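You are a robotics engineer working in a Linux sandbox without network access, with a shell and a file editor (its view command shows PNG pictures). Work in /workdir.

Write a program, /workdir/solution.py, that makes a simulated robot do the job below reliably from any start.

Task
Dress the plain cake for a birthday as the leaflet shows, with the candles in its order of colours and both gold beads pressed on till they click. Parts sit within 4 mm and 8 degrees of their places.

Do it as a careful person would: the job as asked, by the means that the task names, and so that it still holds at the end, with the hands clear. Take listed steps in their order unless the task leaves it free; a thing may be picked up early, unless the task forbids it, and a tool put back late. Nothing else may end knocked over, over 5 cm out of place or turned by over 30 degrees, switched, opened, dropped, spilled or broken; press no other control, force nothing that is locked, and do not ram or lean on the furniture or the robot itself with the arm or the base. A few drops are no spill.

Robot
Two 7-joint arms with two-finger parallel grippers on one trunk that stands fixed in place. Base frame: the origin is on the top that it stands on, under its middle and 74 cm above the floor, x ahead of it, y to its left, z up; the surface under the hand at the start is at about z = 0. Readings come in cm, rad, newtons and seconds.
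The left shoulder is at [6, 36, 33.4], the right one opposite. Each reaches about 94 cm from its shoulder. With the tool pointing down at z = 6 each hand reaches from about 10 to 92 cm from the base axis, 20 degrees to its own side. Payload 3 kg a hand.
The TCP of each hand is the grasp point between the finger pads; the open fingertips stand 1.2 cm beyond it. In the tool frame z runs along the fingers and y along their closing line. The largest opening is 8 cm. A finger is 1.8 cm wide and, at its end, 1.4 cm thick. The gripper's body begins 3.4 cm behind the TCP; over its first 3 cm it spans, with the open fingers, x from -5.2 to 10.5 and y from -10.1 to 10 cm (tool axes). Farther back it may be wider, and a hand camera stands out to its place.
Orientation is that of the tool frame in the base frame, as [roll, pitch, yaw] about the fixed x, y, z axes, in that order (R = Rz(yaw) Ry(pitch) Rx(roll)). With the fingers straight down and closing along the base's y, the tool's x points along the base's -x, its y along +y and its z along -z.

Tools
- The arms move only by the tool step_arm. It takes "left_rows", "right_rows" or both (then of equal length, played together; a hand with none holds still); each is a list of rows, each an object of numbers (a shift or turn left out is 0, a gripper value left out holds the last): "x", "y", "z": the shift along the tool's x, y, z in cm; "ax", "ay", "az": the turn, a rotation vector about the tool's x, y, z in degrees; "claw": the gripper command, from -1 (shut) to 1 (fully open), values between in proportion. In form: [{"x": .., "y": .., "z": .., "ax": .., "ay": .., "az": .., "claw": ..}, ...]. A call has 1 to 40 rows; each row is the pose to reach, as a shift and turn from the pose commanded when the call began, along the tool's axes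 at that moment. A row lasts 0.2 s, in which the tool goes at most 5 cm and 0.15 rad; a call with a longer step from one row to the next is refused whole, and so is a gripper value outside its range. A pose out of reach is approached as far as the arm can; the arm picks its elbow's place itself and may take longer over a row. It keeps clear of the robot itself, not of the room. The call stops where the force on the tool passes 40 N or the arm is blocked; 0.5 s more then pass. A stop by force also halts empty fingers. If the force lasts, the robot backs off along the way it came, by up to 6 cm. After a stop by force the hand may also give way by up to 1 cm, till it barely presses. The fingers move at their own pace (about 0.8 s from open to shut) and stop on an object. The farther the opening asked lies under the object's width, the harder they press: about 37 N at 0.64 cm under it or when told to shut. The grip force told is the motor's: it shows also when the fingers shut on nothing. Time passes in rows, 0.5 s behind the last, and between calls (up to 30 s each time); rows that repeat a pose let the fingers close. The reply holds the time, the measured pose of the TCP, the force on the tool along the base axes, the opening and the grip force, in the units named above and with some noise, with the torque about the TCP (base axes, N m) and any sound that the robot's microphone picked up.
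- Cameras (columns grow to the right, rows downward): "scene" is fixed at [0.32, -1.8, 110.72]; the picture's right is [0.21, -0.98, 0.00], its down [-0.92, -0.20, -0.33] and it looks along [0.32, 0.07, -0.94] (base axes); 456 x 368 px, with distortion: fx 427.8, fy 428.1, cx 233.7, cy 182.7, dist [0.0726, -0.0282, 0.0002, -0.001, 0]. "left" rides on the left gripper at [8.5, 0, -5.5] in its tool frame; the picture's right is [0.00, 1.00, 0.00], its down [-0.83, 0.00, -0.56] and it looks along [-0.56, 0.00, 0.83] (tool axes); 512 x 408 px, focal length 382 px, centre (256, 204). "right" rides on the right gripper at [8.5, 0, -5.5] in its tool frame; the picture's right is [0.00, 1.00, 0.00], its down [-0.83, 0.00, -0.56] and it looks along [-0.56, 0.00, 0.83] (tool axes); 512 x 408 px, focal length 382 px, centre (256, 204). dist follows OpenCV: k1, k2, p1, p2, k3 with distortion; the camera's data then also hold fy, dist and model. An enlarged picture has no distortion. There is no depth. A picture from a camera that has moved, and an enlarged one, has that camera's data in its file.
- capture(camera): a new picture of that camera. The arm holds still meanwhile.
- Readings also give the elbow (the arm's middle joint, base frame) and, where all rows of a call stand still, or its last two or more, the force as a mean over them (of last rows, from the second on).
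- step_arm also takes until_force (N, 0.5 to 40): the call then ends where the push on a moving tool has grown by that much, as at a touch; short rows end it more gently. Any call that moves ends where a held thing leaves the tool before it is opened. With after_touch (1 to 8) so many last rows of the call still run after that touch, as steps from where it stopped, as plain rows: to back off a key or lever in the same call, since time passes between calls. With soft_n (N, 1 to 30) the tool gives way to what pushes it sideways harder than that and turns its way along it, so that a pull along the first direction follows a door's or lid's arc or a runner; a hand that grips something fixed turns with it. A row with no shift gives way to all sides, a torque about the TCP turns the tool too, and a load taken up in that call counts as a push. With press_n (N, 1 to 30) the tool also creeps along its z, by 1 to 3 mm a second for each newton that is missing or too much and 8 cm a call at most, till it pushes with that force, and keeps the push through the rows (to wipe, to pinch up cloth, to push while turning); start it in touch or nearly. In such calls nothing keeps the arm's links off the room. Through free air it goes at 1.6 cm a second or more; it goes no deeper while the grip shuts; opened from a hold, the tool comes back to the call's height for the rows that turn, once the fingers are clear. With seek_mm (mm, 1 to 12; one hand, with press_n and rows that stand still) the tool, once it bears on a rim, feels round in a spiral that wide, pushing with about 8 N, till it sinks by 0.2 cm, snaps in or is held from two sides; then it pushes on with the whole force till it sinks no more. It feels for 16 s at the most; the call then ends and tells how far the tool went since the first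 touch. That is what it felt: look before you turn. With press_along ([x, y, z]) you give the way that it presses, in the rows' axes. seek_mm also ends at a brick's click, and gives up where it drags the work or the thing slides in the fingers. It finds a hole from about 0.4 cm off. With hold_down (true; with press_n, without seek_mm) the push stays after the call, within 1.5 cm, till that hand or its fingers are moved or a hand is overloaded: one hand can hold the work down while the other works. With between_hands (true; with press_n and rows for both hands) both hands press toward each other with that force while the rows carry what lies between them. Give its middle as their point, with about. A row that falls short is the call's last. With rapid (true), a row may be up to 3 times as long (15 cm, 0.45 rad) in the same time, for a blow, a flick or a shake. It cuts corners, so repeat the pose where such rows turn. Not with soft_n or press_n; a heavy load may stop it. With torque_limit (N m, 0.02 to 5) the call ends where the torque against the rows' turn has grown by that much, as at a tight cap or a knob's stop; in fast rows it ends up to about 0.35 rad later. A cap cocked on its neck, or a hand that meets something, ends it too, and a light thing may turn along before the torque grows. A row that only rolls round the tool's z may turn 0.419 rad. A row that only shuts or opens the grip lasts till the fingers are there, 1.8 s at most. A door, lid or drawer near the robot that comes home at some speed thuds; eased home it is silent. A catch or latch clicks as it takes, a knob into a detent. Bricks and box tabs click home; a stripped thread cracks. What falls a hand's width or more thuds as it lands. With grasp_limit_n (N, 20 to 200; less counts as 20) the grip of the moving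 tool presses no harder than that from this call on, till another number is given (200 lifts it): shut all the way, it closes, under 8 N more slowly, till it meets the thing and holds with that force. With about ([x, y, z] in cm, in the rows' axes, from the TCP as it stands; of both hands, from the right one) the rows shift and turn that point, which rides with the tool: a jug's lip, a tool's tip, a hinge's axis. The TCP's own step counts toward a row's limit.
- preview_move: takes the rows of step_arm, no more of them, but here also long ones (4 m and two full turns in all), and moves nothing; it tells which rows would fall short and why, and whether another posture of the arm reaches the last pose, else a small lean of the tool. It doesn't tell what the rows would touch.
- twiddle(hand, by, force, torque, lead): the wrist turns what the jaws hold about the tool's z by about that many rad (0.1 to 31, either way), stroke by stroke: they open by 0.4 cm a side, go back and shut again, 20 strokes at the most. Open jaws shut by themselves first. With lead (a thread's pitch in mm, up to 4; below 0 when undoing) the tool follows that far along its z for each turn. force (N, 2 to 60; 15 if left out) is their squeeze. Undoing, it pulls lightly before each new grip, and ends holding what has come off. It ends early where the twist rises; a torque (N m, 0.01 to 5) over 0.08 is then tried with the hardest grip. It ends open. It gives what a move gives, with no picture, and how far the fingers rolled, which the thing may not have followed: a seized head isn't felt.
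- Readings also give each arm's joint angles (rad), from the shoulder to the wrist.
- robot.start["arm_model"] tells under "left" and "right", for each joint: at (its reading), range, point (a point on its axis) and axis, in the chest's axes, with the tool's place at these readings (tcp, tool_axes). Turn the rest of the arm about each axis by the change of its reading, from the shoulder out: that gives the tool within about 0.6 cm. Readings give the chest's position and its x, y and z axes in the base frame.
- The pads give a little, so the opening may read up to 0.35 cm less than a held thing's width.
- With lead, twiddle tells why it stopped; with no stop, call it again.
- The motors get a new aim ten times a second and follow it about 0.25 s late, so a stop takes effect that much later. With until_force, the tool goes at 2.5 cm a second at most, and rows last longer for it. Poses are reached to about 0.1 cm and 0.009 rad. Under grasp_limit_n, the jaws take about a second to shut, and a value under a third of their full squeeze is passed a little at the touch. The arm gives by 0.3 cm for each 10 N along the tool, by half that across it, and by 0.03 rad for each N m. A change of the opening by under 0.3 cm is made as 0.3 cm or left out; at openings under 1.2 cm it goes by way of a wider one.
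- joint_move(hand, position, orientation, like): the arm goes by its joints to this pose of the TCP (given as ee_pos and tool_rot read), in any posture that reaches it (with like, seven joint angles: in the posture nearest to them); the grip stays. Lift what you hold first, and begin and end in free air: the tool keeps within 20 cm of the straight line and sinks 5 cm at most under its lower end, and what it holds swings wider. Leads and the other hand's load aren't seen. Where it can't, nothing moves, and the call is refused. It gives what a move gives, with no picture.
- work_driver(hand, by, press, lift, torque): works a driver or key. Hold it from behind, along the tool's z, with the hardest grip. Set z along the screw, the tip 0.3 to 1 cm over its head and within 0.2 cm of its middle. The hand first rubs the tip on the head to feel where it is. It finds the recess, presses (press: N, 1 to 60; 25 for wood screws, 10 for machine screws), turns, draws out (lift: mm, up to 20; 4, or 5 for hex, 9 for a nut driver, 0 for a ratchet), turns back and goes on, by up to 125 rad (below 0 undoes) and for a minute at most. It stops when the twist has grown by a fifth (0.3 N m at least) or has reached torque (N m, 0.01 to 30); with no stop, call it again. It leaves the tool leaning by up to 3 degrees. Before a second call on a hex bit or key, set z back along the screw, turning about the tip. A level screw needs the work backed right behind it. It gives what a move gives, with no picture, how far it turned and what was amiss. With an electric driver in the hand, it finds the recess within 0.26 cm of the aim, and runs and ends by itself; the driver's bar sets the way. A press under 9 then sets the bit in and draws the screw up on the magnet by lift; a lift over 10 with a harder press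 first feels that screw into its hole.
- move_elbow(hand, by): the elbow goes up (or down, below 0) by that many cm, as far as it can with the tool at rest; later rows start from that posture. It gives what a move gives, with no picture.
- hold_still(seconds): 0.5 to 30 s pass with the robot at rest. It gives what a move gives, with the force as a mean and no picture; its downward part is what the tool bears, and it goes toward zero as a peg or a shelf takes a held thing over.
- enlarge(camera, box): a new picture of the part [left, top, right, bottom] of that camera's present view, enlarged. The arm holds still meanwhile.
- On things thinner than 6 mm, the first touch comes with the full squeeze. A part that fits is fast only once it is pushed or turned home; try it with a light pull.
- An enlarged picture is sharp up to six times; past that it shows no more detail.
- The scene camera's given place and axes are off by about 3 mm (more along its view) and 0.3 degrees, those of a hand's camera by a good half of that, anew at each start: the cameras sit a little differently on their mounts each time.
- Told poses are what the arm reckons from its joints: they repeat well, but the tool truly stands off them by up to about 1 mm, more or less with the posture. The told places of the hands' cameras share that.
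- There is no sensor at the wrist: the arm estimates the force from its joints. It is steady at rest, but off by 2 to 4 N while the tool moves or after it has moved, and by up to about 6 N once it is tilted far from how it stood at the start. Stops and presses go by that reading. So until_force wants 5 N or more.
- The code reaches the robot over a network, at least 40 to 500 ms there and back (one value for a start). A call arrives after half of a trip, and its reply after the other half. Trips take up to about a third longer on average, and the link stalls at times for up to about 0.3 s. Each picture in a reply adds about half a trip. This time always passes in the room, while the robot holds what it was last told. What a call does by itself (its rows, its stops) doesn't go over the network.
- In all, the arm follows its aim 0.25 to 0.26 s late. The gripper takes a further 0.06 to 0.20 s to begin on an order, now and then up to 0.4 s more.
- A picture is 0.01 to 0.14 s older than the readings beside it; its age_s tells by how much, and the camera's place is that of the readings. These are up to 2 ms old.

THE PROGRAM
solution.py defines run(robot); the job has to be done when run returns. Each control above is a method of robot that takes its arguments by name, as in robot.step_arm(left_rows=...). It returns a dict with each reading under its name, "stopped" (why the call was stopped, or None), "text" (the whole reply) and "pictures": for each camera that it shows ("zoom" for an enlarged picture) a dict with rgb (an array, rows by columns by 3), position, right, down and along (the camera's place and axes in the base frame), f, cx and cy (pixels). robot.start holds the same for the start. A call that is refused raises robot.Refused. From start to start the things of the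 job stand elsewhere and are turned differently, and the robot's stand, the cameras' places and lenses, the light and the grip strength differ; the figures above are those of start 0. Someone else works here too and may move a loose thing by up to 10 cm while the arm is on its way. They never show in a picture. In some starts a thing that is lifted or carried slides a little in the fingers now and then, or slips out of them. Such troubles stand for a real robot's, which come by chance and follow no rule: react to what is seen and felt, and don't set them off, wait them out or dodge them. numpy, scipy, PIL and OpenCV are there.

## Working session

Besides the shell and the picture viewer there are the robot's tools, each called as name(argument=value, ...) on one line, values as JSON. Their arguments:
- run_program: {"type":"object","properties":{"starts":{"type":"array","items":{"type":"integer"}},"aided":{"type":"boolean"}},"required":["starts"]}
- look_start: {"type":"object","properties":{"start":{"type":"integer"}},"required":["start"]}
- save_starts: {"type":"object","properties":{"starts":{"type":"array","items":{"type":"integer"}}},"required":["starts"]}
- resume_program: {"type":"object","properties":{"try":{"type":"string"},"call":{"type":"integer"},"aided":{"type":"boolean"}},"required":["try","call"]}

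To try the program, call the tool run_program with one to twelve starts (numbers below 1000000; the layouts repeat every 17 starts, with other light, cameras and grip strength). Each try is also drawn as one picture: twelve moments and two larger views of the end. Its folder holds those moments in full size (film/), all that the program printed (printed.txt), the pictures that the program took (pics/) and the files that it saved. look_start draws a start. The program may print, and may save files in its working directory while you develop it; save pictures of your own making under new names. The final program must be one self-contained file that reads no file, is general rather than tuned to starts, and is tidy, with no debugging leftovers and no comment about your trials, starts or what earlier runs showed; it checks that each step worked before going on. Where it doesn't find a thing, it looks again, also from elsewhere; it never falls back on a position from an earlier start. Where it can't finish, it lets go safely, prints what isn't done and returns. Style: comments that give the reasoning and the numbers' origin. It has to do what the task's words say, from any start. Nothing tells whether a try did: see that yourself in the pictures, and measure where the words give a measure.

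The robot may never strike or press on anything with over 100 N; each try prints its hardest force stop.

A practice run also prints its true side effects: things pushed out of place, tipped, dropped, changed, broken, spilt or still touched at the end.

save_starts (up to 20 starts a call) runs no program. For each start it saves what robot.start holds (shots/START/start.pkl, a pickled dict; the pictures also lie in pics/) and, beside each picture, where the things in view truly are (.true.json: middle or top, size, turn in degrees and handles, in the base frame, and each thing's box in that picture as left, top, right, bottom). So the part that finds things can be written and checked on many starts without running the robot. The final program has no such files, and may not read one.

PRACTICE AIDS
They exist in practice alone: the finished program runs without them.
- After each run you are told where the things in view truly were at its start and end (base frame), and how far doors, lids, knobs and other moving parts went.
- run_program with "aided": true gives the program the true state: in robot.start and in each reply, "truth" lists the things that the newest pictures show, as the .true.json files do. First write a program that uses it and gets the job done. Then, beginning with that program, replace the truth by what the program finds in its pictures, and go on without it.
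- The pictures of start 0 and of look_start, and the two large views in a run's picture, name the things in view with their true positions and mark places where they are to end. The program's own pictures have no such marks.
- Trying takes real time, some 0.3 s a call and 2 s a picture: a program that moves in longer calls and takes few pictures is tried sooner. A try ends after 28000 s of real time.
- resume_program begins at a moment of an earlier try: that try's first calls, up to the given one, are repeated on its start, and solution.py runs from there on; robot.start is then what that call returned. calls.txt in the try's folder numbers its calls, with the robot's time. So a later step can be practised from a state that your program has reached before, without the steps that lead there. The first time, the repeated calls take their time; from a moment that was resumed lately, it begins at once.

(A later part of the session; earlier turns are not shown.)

View /workdir/v/a.png

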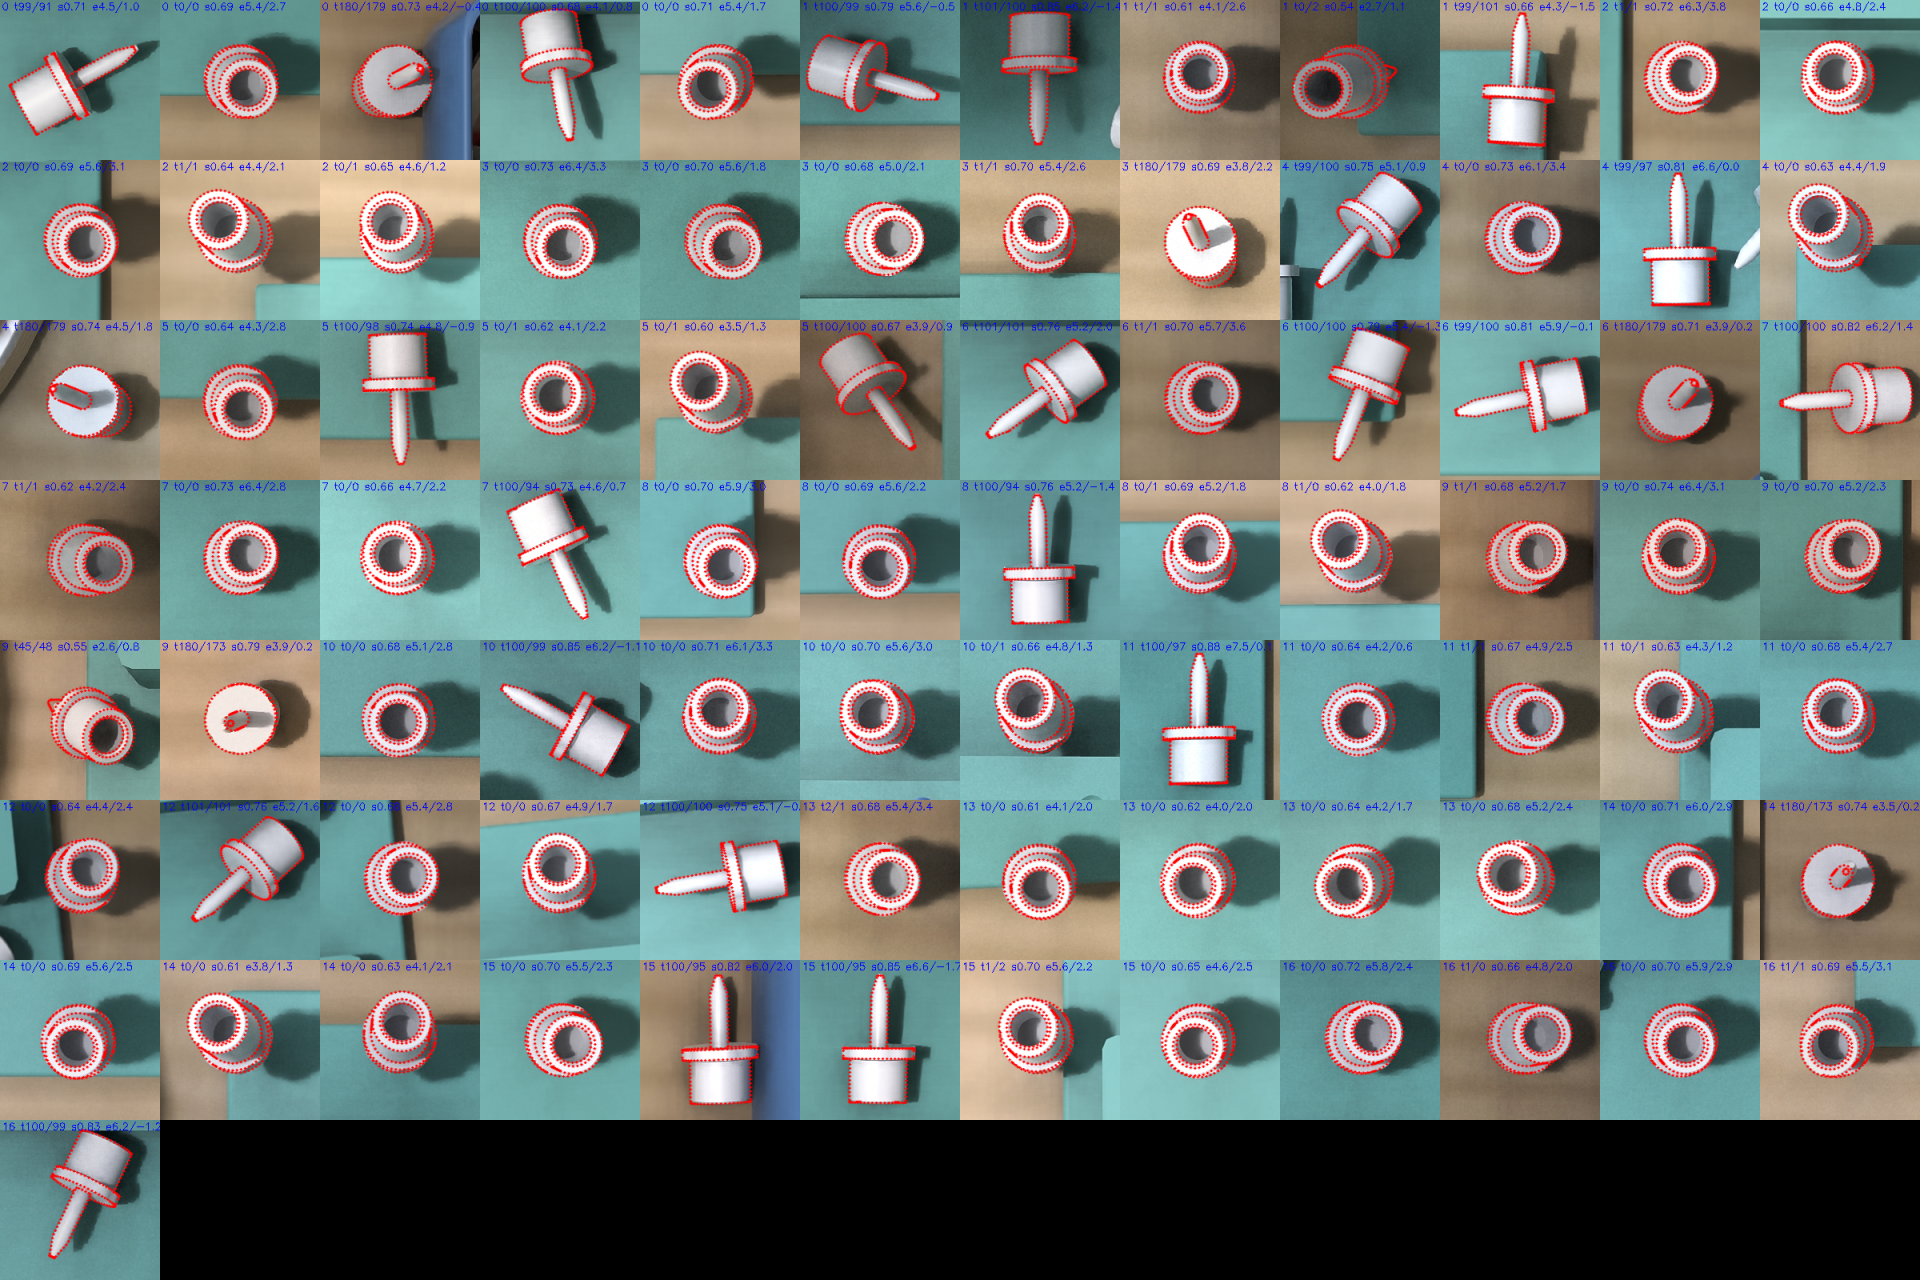

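View /workdir/v/b.png

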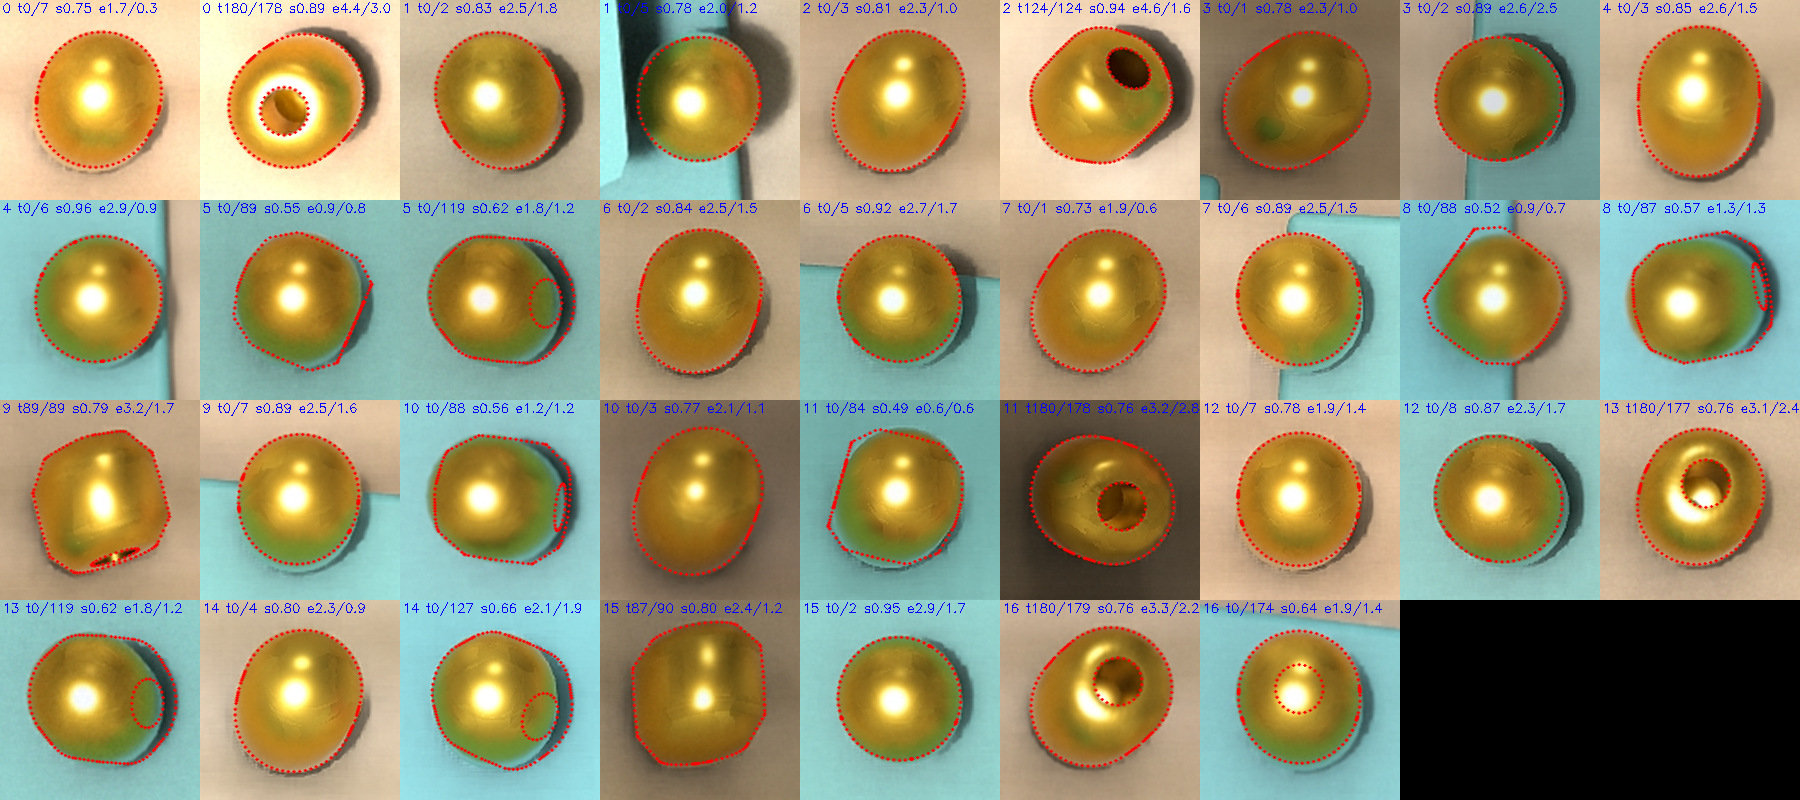

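```bash
cd /workdir && ls -la . src dev data | head -120
```

```text
.:
total 60
drwxr-xr-x 10 agent agent 4096 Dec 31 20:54 .
drwxr-xr-x 22 root  root  4096 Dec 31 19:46 ..
drwxr-xr-x  2 agent agent 4096 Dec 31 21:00 data
drwxr-xr-x  2 agent agent 4096 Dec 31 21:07 dev
-rw-r--r--  1 agent agent   50 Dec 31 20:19 last.sh
-rw-r--r--  1 agent agent  662 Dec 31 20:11 mont.py
drwxr-xr-x  2 agent agent 4096 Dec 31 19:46 pics
drwxr-xr-x 41 agent agent 4096 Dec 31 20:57 runs
drwxr-xr-x 59 agent agent 4096 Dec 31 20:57 shots
-rw-r--r--  1 agent agent 7532 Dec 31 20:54 solution.py
drwxr-xr-x  2 agent agent 4096 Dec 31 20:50 src
drwxr-xr-x  3 agent agent 4096 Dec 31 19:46 start0
drwxr-xr-x  2 agent agent 4096 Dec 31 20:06 v

data:
total 272996
drwxr-xr-x  2 agent agent     4096 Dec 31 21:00 .
drwxr-xr-x 10 agent agent     4096 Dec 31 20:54 ..
-rw-r--r--  1 agent agent 17623067 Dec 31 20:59 C34.pkl
-rw-r--r--  1 agent agent 17625995 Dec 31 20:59 C36.pkl
-rw-r--r--  1 agent agent 16993657 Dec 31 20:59 C37.pkl
-rw-r--r--  1 agent agent 16993657 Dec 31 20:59 C41.pkl
-rw-r--r--  1 agent agent 17626016 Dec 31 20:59 C45.pkl
-rw-r--r--  1 agent agent 11330671 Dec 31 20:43 L0.pkl
-rw-r--r--  1 agent agent 11330670 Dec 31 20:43 L1.pkl
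-rw-r--r--  1 agent agent 11328228 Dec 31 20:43 L10.pkl
-rw-r--r--  1 agent agent 11330670 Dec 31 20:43 L11.pkl
-rw-r--r--  1 agent agent 11329454 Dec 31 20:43 L12.pkl
-rw-r--r--  1 agent agent 11330671 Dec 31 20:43 L13.pkl
-rw-r--r--  1 agent agent 11330671 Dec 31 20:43 L14.pkl
-rw-r--r--  1 agent agent 11329400 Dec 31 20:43 L15.pkl
-rw-r--r--  1 agent agent 11330671 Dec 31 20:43 L16.pkl
-rw-r--r--  1 agent agent 11330671 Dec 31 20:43 L2.pkl
-rw-r--r--  1 agent agent 11330670 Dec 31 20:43 L3.pkl
-rw-r--r--  1 agent agent 11330671 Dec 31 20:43 L4.pkl
-rw-r--r--  1 agent agent 11330671 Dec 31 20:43 L5.pkl
-rw-r--r--  1 agent agent 11330671 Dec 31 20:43 L6.pkl
-rw-r--r--  1 agent agent 11330671 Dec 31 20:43 L7.pkl
-rw-r--r--  1 agent agent 11330671 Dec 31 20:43 L8.pkl
-rw-r--r--  1 agent agent 11330671 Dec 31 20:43 L9.pkl
-rw-r--r--  1 agent agent      300 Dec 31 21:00 cake.pkl
-rw-r--r--  1 agent agent     1015 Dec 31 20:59 finger.pkl

dev:
total 80
drwxr-xr-x  2 agent agent 4096 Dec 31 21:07 .
drwxr-xr-x 10 agent agent 4096 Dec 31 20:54 ..
-rw-r--r--  1 agent agent 2313 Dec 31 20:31 base0.py
-rw-r--r--  1 agent agent 2684 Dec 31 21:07 board1.py
-rw-r--r--  1 agent agent 1974 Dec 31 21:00 cake1.py
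-rw-r--r--  1 agent agent 1505 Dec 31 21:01 cake2.py
-rw-r--r--  1 agent agent 1692 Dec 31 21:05 col1.py
-rw-r--r--  1 agent agent  193 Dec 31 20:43 ds.py
-rw-r--r--  1 agent agent 1302 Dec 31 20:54 fcol.py
-rw-r--r--  1 agent agent 2056 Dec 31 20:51 fing.py
-rw-r--r--  1 agent agent 2442 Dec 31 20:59 fing2.py
-rw-r--r--  1 agent agent 1607 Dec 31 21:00 fing3.py
-rw-r--r--  1 agent agent 3955 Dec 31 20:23 kin0.py
-rw-r--r--  1 agent agent 1485 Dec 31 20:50 lib.py
-rw-r--r--  1 agent agent 2987 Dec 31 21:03 parts1.py
-rw-r--r--  1 agent agent 2785 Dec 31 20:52 refine.py
-rw-r--r--  1 agent agent  832 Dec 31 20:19 t.py
-rw-r--r--  1 agent agent  832 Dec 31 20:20 t2.py
-rw-r--r--  1 agent agent  935 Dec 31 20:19 util.py
-rw-r--r--  1 agent agent  214 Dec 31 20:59 v1.py

src:
total 32
drwxr-xr-x  2 agent agent  4096 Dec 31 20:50 .
drwxr-xr-x 10 agent agent  4096 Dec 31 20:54 ..
-rw-r--r--  1 agent agent  2542 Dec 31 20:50 p1_base.py
-rw-r--r--  1 agent agent 17073 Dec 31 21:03 p2_fit.py
```

```bash
cd /workdir && cat src/p1_base.py src/p2_fit.py
```

```text
import heapq
import itertools

import cv2
import numpy as np
from scipy.spatial.transform import Rotation

# ---------------------------------------------------------------- geometry
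# Lengths are in cm, angles in rad unless written with DEG. A pose is a 4 x 4 matrix.

DEG = np.pi / 180
EX, EY, EZ = np.eye(3)
norm = np.linalg.norm


class Trouble(Exception):
    """A step did not work out; the caller looks again and tries anew."""


def unit(v):
    v = np.asarray(v, float)
    return v / (norm(v, axis=-1, keepdims=True) + 1e-12)


def turn(vector):
    return Rotation.from_rotvec(vector).as_matrix()


def turn_z(angle):
    c, s, o = np.cos(angle), np.sin(angle), np.zeros(np.shape(angle))
    return np.stack([c, -s, o, s, c, o, o, o, o + 1], -1).reshape(np.shape(angle) + (3, 3))


def turn_y(angle):
    c, s, o = np.cos(angle), np.sin(angle), np.zeros(np.shape(angle))
    return np.stack([c, o, s, o, o + 1, o, -s, o, c], -1).reshape(np.shape(angle) + (3, 3))


def pose(position=(0, 0, 0), rotation=np.eye(3)):
    position, rotation = np.asarray(position, float), np.asarray(rotation, float)
    out = np.zeros(np.broadcast_shapes(position.shape[:-1], rotation.shape[:-2]) + (4, 4))
    out[..., :3, :3], out[..., :3, 3], out[..., 3, 3] = rotation, position, 1
    return out


def inverse(T):
    back = np.swapaxes(T[..., :3, :3], -1, -2)
    return pose(-(back @ T[..., :3, 3:])[..., 0], back)


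def apply(T, points):
    """Points (n x 3, or one) moved by a pose or by a stack of poses."""
    points = np.asarray(points, float)
    if points.ndim == 1:
        return T[..., :3, :3] @ points + T[..., :3, 3]
    return points @ np.swapaxes(T[..., :3, :3], -1, -2) + T[..., None, :3, 3]


def shifted(T, by):
    out = np.array(T)
    out[..., :3, 3] += by
    return out


def angle_between(a, b):
    return np.arccos(np.clip(np.sum(unit(a) * unit(b), -1), -1, 1))


def least_turn(a, b):
    """The shortest rotation that takes direction a to direction b."""
    axis = np.cross(a, b)
    if norm(axis) < 1e-6:
        axis = np.cross(a, EX if abs(a[0]) < 0.9 else EY)
    return turn(unit(axis) * angle_between(a, b))


def direction(azimuth, from_up):
    return np.array([np.cos(azimuth) * np.sin(from_up), np.sin(azimuth) * np.sin(from_up), np.cos(from_up)])


def corners(low, high):
    return np.array(list(itertools.product(*zip(low, high))), float)


def along_line(a, b, step):
    """Points from a to b, at most step apart."""
    return np.linspace(a, b, int(np.ceil(norm(np.subtract(b, a)) / step)) + 1)


# ---------------------------------------------------------------- edge models
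# Things are found by laying the edges of a model over a picture and moving the model till they agree.

class Lathe:
    """A solid of revolution about z. Its profile runs from the axis at the foot round to the axis at the top.

    A profile row is (radius, height, crease, rough): crease weighs the circle there where it is no outline
    (0: not seen), and rough is how far the real surface strays from the model up to the next row.
    """
    CELL = 0.02

    def __init__(self, profile, at=(0, 0, 0)):
        self.r, self.z, self.crease, self.rough = np.array(profile, float).T
        self.at = np.array(at, float)
        self.normal = unit(np.stack([np.diff(self.z), -np.diff(self.r)], 1))
        self.radius, self.low, self.high = self.r.max(), self.z.min(), self.z.max()
        outline = np.stack([self.r, self.z - self.low], 1) / self.CELL
        section = np.zeros(np.ceil(outline.max(0)[::-1]).astype(int) + 2, np.uint8)
        cv2.fillPoly(section, [np.round(outline).astype(np.int32)], 1)
        # Shrunk by two cells, so that a point on the surface does not hide itself.
        self.section = cv2.erode(np.pad(section, ((2, 0), (0, 0))), np.ones((5, 5), np.uint8))[2:] > 0

    def edges(self, eye, step):
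        """Rows of (point, tangent, weight, rough) for outlines and creases, hidden or not."""
        eye = eye - self.at
        reach, bearing = np.hypot(eye[0], eye[1]) + 1e-9, np.arctan2(eye[1], eye[0])
        out, up = self.normal.T
        # A face is turned to the eye where out * reach * cos(azimuth - bearing) exceeds this.
        level = out * self.r[:-1] + up * (self.z[:-1] - eye[2])
        rows = []
        for i in np.flatnonzero(np.abs(level) < out * reach):
            count = max(1, round(np.hypot(self.r[i + 1] - self.r[i], self.z[i + 1] - self.z[i]) / step))
            for azimuth in bearing + np.arccos(level[i] / (out[i] * reach)) * np.array([1, -1]):
                a, b = ([self.r[k] * np.cos(azimuth), self.r[k] * np.sin(azimuth), self.z[k]] for k in (i, i + 1))
                rows.append(line_edges(a, b, count, 1, self.rough[i]))
        for i in range(1, len(self.r) - 1):
            circle = circle_edges((0, 0, self.z[i]), self.r[i], step, 1, max(self.rough[i - 1:i + 1]))
            toward = (circle[:, 0] * eye[0] + circle[:, 1] * eye[1]) / self.r[i]
            before, after = out[i - 1] * toward > level[i - 1], out[i] * toward > level[i]
            convex = out[i - 1] * up[i] > up[i - 1] * out[i]
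            circle[:, 6] = np.where(before & after, self.crease[i], (before ^ after) & convex)
            rows.append(circle[circle[:, 6] > 0])
        rows = np.vstack(rows)
        rows[:, :3] += self.at
        return rows

    def hides(self, points, eye):
        start, way = points - self.at, unit(eye - points)
        near, far = slab(start, way, (-self.radius, -self.radius, self.low), (self.radius, self.radius, self.high))
        hidden = np.zeros(len(points), bool)
        hit = far > near
        t = near[hit, None] + (far - near)[hit, None] * np.linspace(0.02, 0.98, 32)
        p = start[hit, None] + way[hit, None] * t[..., None]
        row = np.clip(np.round((p[..., 2] - self.low) / self.CELL).astype(int), 0, len(self.section) - 1)
        column = np.round(np.hypot(p[..., 0], p[..., 1]) / self.CELL).astype(int)
        hidden[hit] = self.section[row, np.minimum(column, self.section.shape[1] - 1)].any(1)
        return hidden


class Block:
    """A box that hides what lies behind it."""

    def __init__(self, low, high):
        self.low, self.high = np.array(low, float), np.array(high, float)

    def hides(self, points, eye):
        near, far = slab(points, unit(eye - points), self.low + 0.02, self.high - 0.02)
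        return (far > near) & (near < norm(eye - points, axis=1))


def slab(start, way, low, high):
    """How far along each ray it enters and leaves a box."""
    way = np.where(np.abs(way) < 1e-9, 1e-9, way)
    a, b = (np.asarray(low) - start) / way, (np.asarray(high) - start) / way
    return np.maximum(np.minimum(a, b).max(1), 0), np.maximum(a, b).min(1)


def line_edges(a, b, count, weight, rough):
    a, b = np.asarray(a, float), np.asarray(b, float)
    rows = np.empty((count, 8))
    rows[:, :3] = a + (b - a) * ((np.arange(count) + 0.5) / count)[:, None]
    rows[:, 3:6], rows[:, 6], rows[:, 7] = (b - a) / count, weight, rough
    return rows


def circle_edges(centre, radius, step, weight, rough):
    count = max(8, round(2 * np.pi * radius / step))
    a = np.arange(count) * 2 * np.pi / count
    rows = np.zeros((count, 8))
    rows[:, 0], rows[:, 1] = radius * np.cos(a), radius * np.sin(a)
    rows[:, 3], rows[:, 4] = -rows[:, 1] * 2 * np.pi / count, rows[:, 0] * 2 * np.pi / count
    rows[:, :3] += centre
    rows[:, 6], rows[:, 7] = weight, rough
    return rows


class Shape:
    """Solids and drawn edges of one rigid thing. grain (cm) is the finest detail needed to recognise it."""

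    def __init__(self, centre, grain, step, solids=(), chains=(), circles=(), rough=0.0):
        self.centre, self.grain, self.step, self.solids = np.array(centre, float), grain, step, list(solids)
        drawn = [line_edges(a, b, max(1, round(norm(np.subtract(b, a)) / step)), 1, rough)
                 for chain in chains for a, b in zip(chain, chain[1:])]
        drawn += [circle_edges(at, radius, step, 1, rough) for at, radius in circles]
        self.drawn = np.vstack(drawn + [np.zeros((0, 8))])

    def hides(self, T, points, eye):
        back = inverse(T)
        points, eye = apply(back, points), apply(back, eye)
        hidden = np.zeros(len(points), bool)
        for solid in self.solids:
            hidden |= solid.hides(points, eye)
        return hidden

    def visible_edges(self, T, eye, screens):
        """The edges, in the base frame, that neither the thing itself nor a (shape, pose) in screens hides."""
        own_eye = apply(inverse(T), eye)
        rows = np.vstack([self.drawn] + [s.edges(own_eye, self.step) for s in self.solids if isinstance(s, Lathe)])
        rows[:, :3], rows[:, 3:6] = apply(T, rows[:, :3]), rows[:, 3:6] @ T[:3, :3].T
        for shape, place in [(self, T)] + screens:
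            rows = rows[~shape.hides(place, rows[:, :3], eye)]
        return rows


class View:
    """A picture with its camera's pose (x right, y down, z ahead) and the things known to be in the way."""
    # Brightness and two colour differences. Colour counts more, because shadows change it least.
    CHANNELS = np.array([[1 / 3, 1 / 3, 1 / 3], [1.1, -1.1, 0], [0.55, 0.55, -1.1]], np.float32)

    def __init__(self, rgb, camera, f, middle, screens=()):
        self.rgb, self.camera, self.f, self.middle = rgb, camera, f, np.array(middle, float)
        self.eye, self.size, self.screens = camera[:3, 3], np.array(rgb.shape[1::-1]), list(screens)
        self._levels, self._maps = {}, {}

    def project(self, points):
        p = apply(inverse(self.camera), points)
        return self.middle + self.f * p[..., :2] / np.maximum(p[..., 2:], 0.1)

    def ray(self, pixels):
        p = (np.asarray(pixels, float) - self.middle) / self.f
        return np.concatenate([p, np.ones_like(p[..., :1])], -1) @ self.camera[:3, :3].T

    def on_level(self, pixels, height):
        ray = self.ray(pixels)
        return self.eye + ray * (height - self.eye[2]) / np.minimum(ray[..., 2:], -1e-3)

    def shows(self, pixels, border=0):
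        return ((pixels >= border) & (pixels <= self.size - 1 - border)).all(-1)

    def pixels_per_cm(self, point):
        return self.f / max((point - self.eye) @ self.camera[:3, 2], 1)

    def slopes(self, level):
        """Colour gradients relative to the brightness, in the picture shrunk by 2 ** level."""
        if level not in self._levels:
            small = cv2.resize(self.rgb.astype(np.float32), None, fx=0.5 ** level, fy=0.5 ** level,
                               interpolation=cv2.INTER_AREA)
            image = cv2.GaussianBlur(cv2.transform(small, self.CHANNELS), (0, 0), 0.7 if level else 1.0)
            light = cv2.blur(image[..., 0], (7, 7))[..., None] + 25
            gx, gy = (cv2.Sobel(image, -1, dx, 1 - dx, scale=1 / 8) / light for dx in (1, 0))
            self._levels[level] = np.stack([(gx * gx).sum(2), (gx * gy).sum(2), (gy * gy).sum(2)], -1)
        return self._levels[level]

    def edge_maps(self, level):
        """For 12 directions of an edge's normal: how clearly such an edge runs within a pixel of each place."""
        if level not in self._maps:
            maps = [clearness(edge_strength(self.slopes(level), np.cos(a), np.sin(a)))
                    for a in np.arange(12) * np.pi / 12]
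            self._maps[level] = np.array([cv2.GaussianBlur(m, (0, 0), 0.6) for m in maps], np.float32)
        return self._maps[level]

    def pixel_motion(self, points, pivot):
        """How the pixels of points move with a shift and a small turn about the pivot: n x 2 x 6."""
        p = apply(inverse(self.camera), points)
        axes = self.camera[:3, :3].T
        shift = self.f / p[:, 2, None, None] * (axes[:2] - (p[:, :2] / p[:, 2:])[..., None] * axes[2])
        return np.concatenate([shift, np.cross((points - pivot)[:, None], shift)], 2)


def edge_strength(slopes, nx, ny):
    """The gradient across an edge with this normal, less the gradient along it."""
    xx, xy, yy = np.moveaxis(slopes, -1, 0)
    across = np.maximum(xx * nx * nx + 2 * xy * nx * ny + yy * ny * ny, 0)
    return np.maximum(np.sqrt(across) - 1.5 * np.sqrt(np.maximum(xx + yy - across, 0)), 0)


def clearness(strength):
    """0 for grain and shading (about 1 % a pixel), near 1 for a real edge (5 % and more)."""
    return strength ** 2 / (strength ** 2 + 0.025 ** 2)


class Estimate:
    """A thing's pose and what is unknown about it.

    The columns of spread are one-sigma changes (shift, then turn about the shape's centre). What no column
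    holds stays fixed: that is how "stands on the table" or "lies between the pads" is told to the fit.
    """

    def __init__(self, shape, T, spread):
        self.shape, self.T, self.spread = shape, T, spread
        self.support = 0.0      # the share of the model's visible edges that the last picture bore out
        self.evidence = 0.0     # cm of edge borne out less cm of edge missed, over all pictures

    @classmethod
    def about(cls, shape, T, shift, tilt, axes=np.eye(3)):
        """With these sigmas (one or three each) along and about the given axes."""
        sigmas = np.concatenate([np.broadcast_to(shift, 3), np.broadcast_to(tilt, 3)])
        return cls(shape, T, np.kron(np.eye(2), axes) * sigmas)

    @property
    def centre(self):
        return apply(self.T, self.shape.centre)

    def changed(self, amounts, spread=None):
        change, pivot = self.spread @ amounts, self.centre
        T = pose(pivot + change[:3], turn(change[3:])) @ shifted(self.T, -pivot)
        out = Estimate(self.shape, T, self.spread if spread is None else spread)
        out.support, out.evidence = self.support, self.evidence
        return out

    def loosened(self, shift, tilt=0.0):
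        """The same, less certain by that much."""
        wider = np.hstack([self.spread, Estimate.about(self.shape, self.T, shift, tilt).spread])
        return self.changed(np.zeros(self.spread.shape[1]), np.linalg.qr(wider.T, mode='r').T)

    def in_view(self, view, screens):
        """Visible edges: points, pixels, normals in the picture, weights (cm as seen) and roughness (pixels)."""
        rows = self.shape.visible_edges(self.T, view.eye, view.screens + list(screens))
        pixels = view.project(rows[:, :3])
        rows, pixels = rows[view.shows(pixels, 3)], pixels[view.shows(pixels, 3)]
        run, scale = view.project(rows[:, :3] + rows[:, 3:6]) - pixels, view.pixels_per_cm(self.centre)
        normals = unit(np.stack([run[:, 1], -run[:, 0]], 1))
        return rows[:, :3], pixels, normals, rows[:, 6] * norm(run, axis=1) / scale, rows[:, 7] * scale

    def coarse_level(self, view):
        return int(max(0, np.round(np.log2(view.pixels_per_cm(self.centre) * self.shape.grain))))

    def slid(self, view, screens=()):
        """Shifted across the picture, within three sigmas, to where most edges agree; with a rough score."""
        level = self.coarse_level(view)
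        maps, k = view.edge_maps(level), 0.5 ** level
        _, pixels, normals, weights, _ = self.in_view(view, screens)
        motion = view.pixel_motion(self.centre[None], self.centre)[0] @ self.spread * k
        cover = motion @ motion.T + 0.5 * np.eye(2)
        rx, ry = np.minimum(np.ceil(3 * np.sqrt(np.diag(cover))), 60).astype(int)
        maps = np.pad(maps, ((0, 0), (ry, ry + 1), (rx, rx + 1)))
        bins = np.round(np.arctan2(normals[:, 1], normals[:, 0]) * 12 / np.pi).astype(int) % 12
        score = np.zeros((2 * ry + 1, 2 * rx + 1), np.float32)
        for (x, y), b, w in zip(np.round((pixels + 0.5) * k - 0.5).astype(int), bins, weights):
            score += w * maps[b, y:y + 2 * ry + 1, x:x + 2 * rx + 1]
        shifts = np.stack(np.meshgrid(np.arange(-rx, rx + 1), np.arange(-ry, ry + 1)), -1)
        oddness = (shifts @ np.linalg.inv(cover) * shifts).sum(2)
        score -= (0.35 + 0.01 * oddness) * weights.sum()
        best = np.unravel_index(np.argmax(score), score.shape)
        return motion.T @ np.linalg.solve(cover - 0.49 * np.eye(2), shifts[best]), score[best]

    def fitted(self, views, amounts=None, screens=()):
        """Moved till its edges lie on those of the views, from coarse to fine (reweighted least squares)."""
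        count = self.spread.shape[1]
        amounts = np.zeros(count) if amounts is None else amounts
        for finer, window in ((0, 2.5), (0, 1.5), (1, 2.0), (1, 1.5), (2, 2.0), (3, 1.5), (3, 1.2)):
            now = self.changed(amounts)
            found = [now.offsets(view, screens, max(0, now.coarse_level(view) - finer), window) for view in views]
            motion, offset, weight, clear, scale = (np.concatenate(column) for column in zip(*found))
            motion = motion @ self.spread
            # Neighbouring edge points err alike, so all together count as 30 independent ones.
            trust = 30 * weight * clear / (weight.sum() + 1e-9)
            step = np.zeros(count)
            for width in (3.0, 2.0, 1.5):
                w = trust / (1 + ((offset - motion @ step) / width) ** 2) ** 2
                knowledge = motion.T * w @ motion + np.eye(count)
                step = np.linalg.solve(knowledge, motion.T @ (w * offset) - amounts)
            amounts = amounts + step
        borne_out = weight @ (clear / (1 + ((offset - motion @ step) / 1.5) ** 4))
        out = self.changed(amounts, self.spread @ np.linalg.cholesky(np.linalg.inv(knowledge)))
        out.support = borne_out / (weight.sum() + 1e-9)
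        out.evidence += borne_out - weight.sum() * (0.4 + 0.005 * amounts @ amounts)
        return out

    def offsets(self, view, screens, level, window):
        """For each edge point, how far along its normal the picture's edge lies, in units of the expected error."""
        points, pixels, normals, weights, rough = self.in_view(view, screens)
        if not len(points):
            return np.zeros((0, 6)), *np.zeros((4, 0))
        k = 0.5 ** level
        window, error = np.hypot(window, rough * k), np.hypot(0.7, rough * k)
        steps = np.arange(-int(2.5 * window.max()) - 3, int(2.5 * window.max()) + 4)
        places = (((pixels + 0.5) * k - 0.5)[:, None] + steps[:, None] * normals[:, None]).astype(np.float32)
        slopes = cv2.remap(view.slopes(level), places, None, cv2.INTER_LINEAR)
        strength = edge_strength(slopes, normals[:, :1], normals[:, 1:])
        # An edge is a narrow peak; shading and gleams are wide, and cancel against their values 3 pixels aside.
        before, middle, after = strength[:, 2:-4], strength[:, 3:-3], strength[:, 4:-2]
        sharp = np.maximum(middle - (strength[:, :-6] + strength[:, 6:]) / 2, 0)
        merit = ((middle >= before) & (middle > after)) * clearness(1.5 * sharp) * sharp ** 0.2
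        merit *= np.exp(-0.5 * (steps[3:-3] / window[:, None]) ** 2)
        i = np.arange(len(points)), np.argmax(merit, 1)
        peak = 0.5 * (before[i] - after[i]) / np.minimum(before[i] - 2 * middle[i] + after[i], -1e-9)
        offset = steps[3:-3][i[1]] + np.clip(peak, -0.5, 0.5)
        motion = np.einsum('ni,nij->nj', normals, view.pixel_motion(points, self.centre)) * k
        return motion / error[:, None], offset / error, weights, clearness(1.5 * sharp[i]) * (merit[i] > 0), error


def best_fits(guesses, view, keep, screens=()):
    """The guesses that suit the view best after fitting, the best first."""
    slid = [(guess, *guess.slid(view, screens)) for guess in guesses]
    slid.sort(key=lambda entry: -entry[2] - entry[0].evidence)
    fits = [guess.fitted([view], amounts, screens) for guess, amounts, _ in slid[:keep]]
    return sorted(fits, key=lambda fit: -fit.evidence)
```

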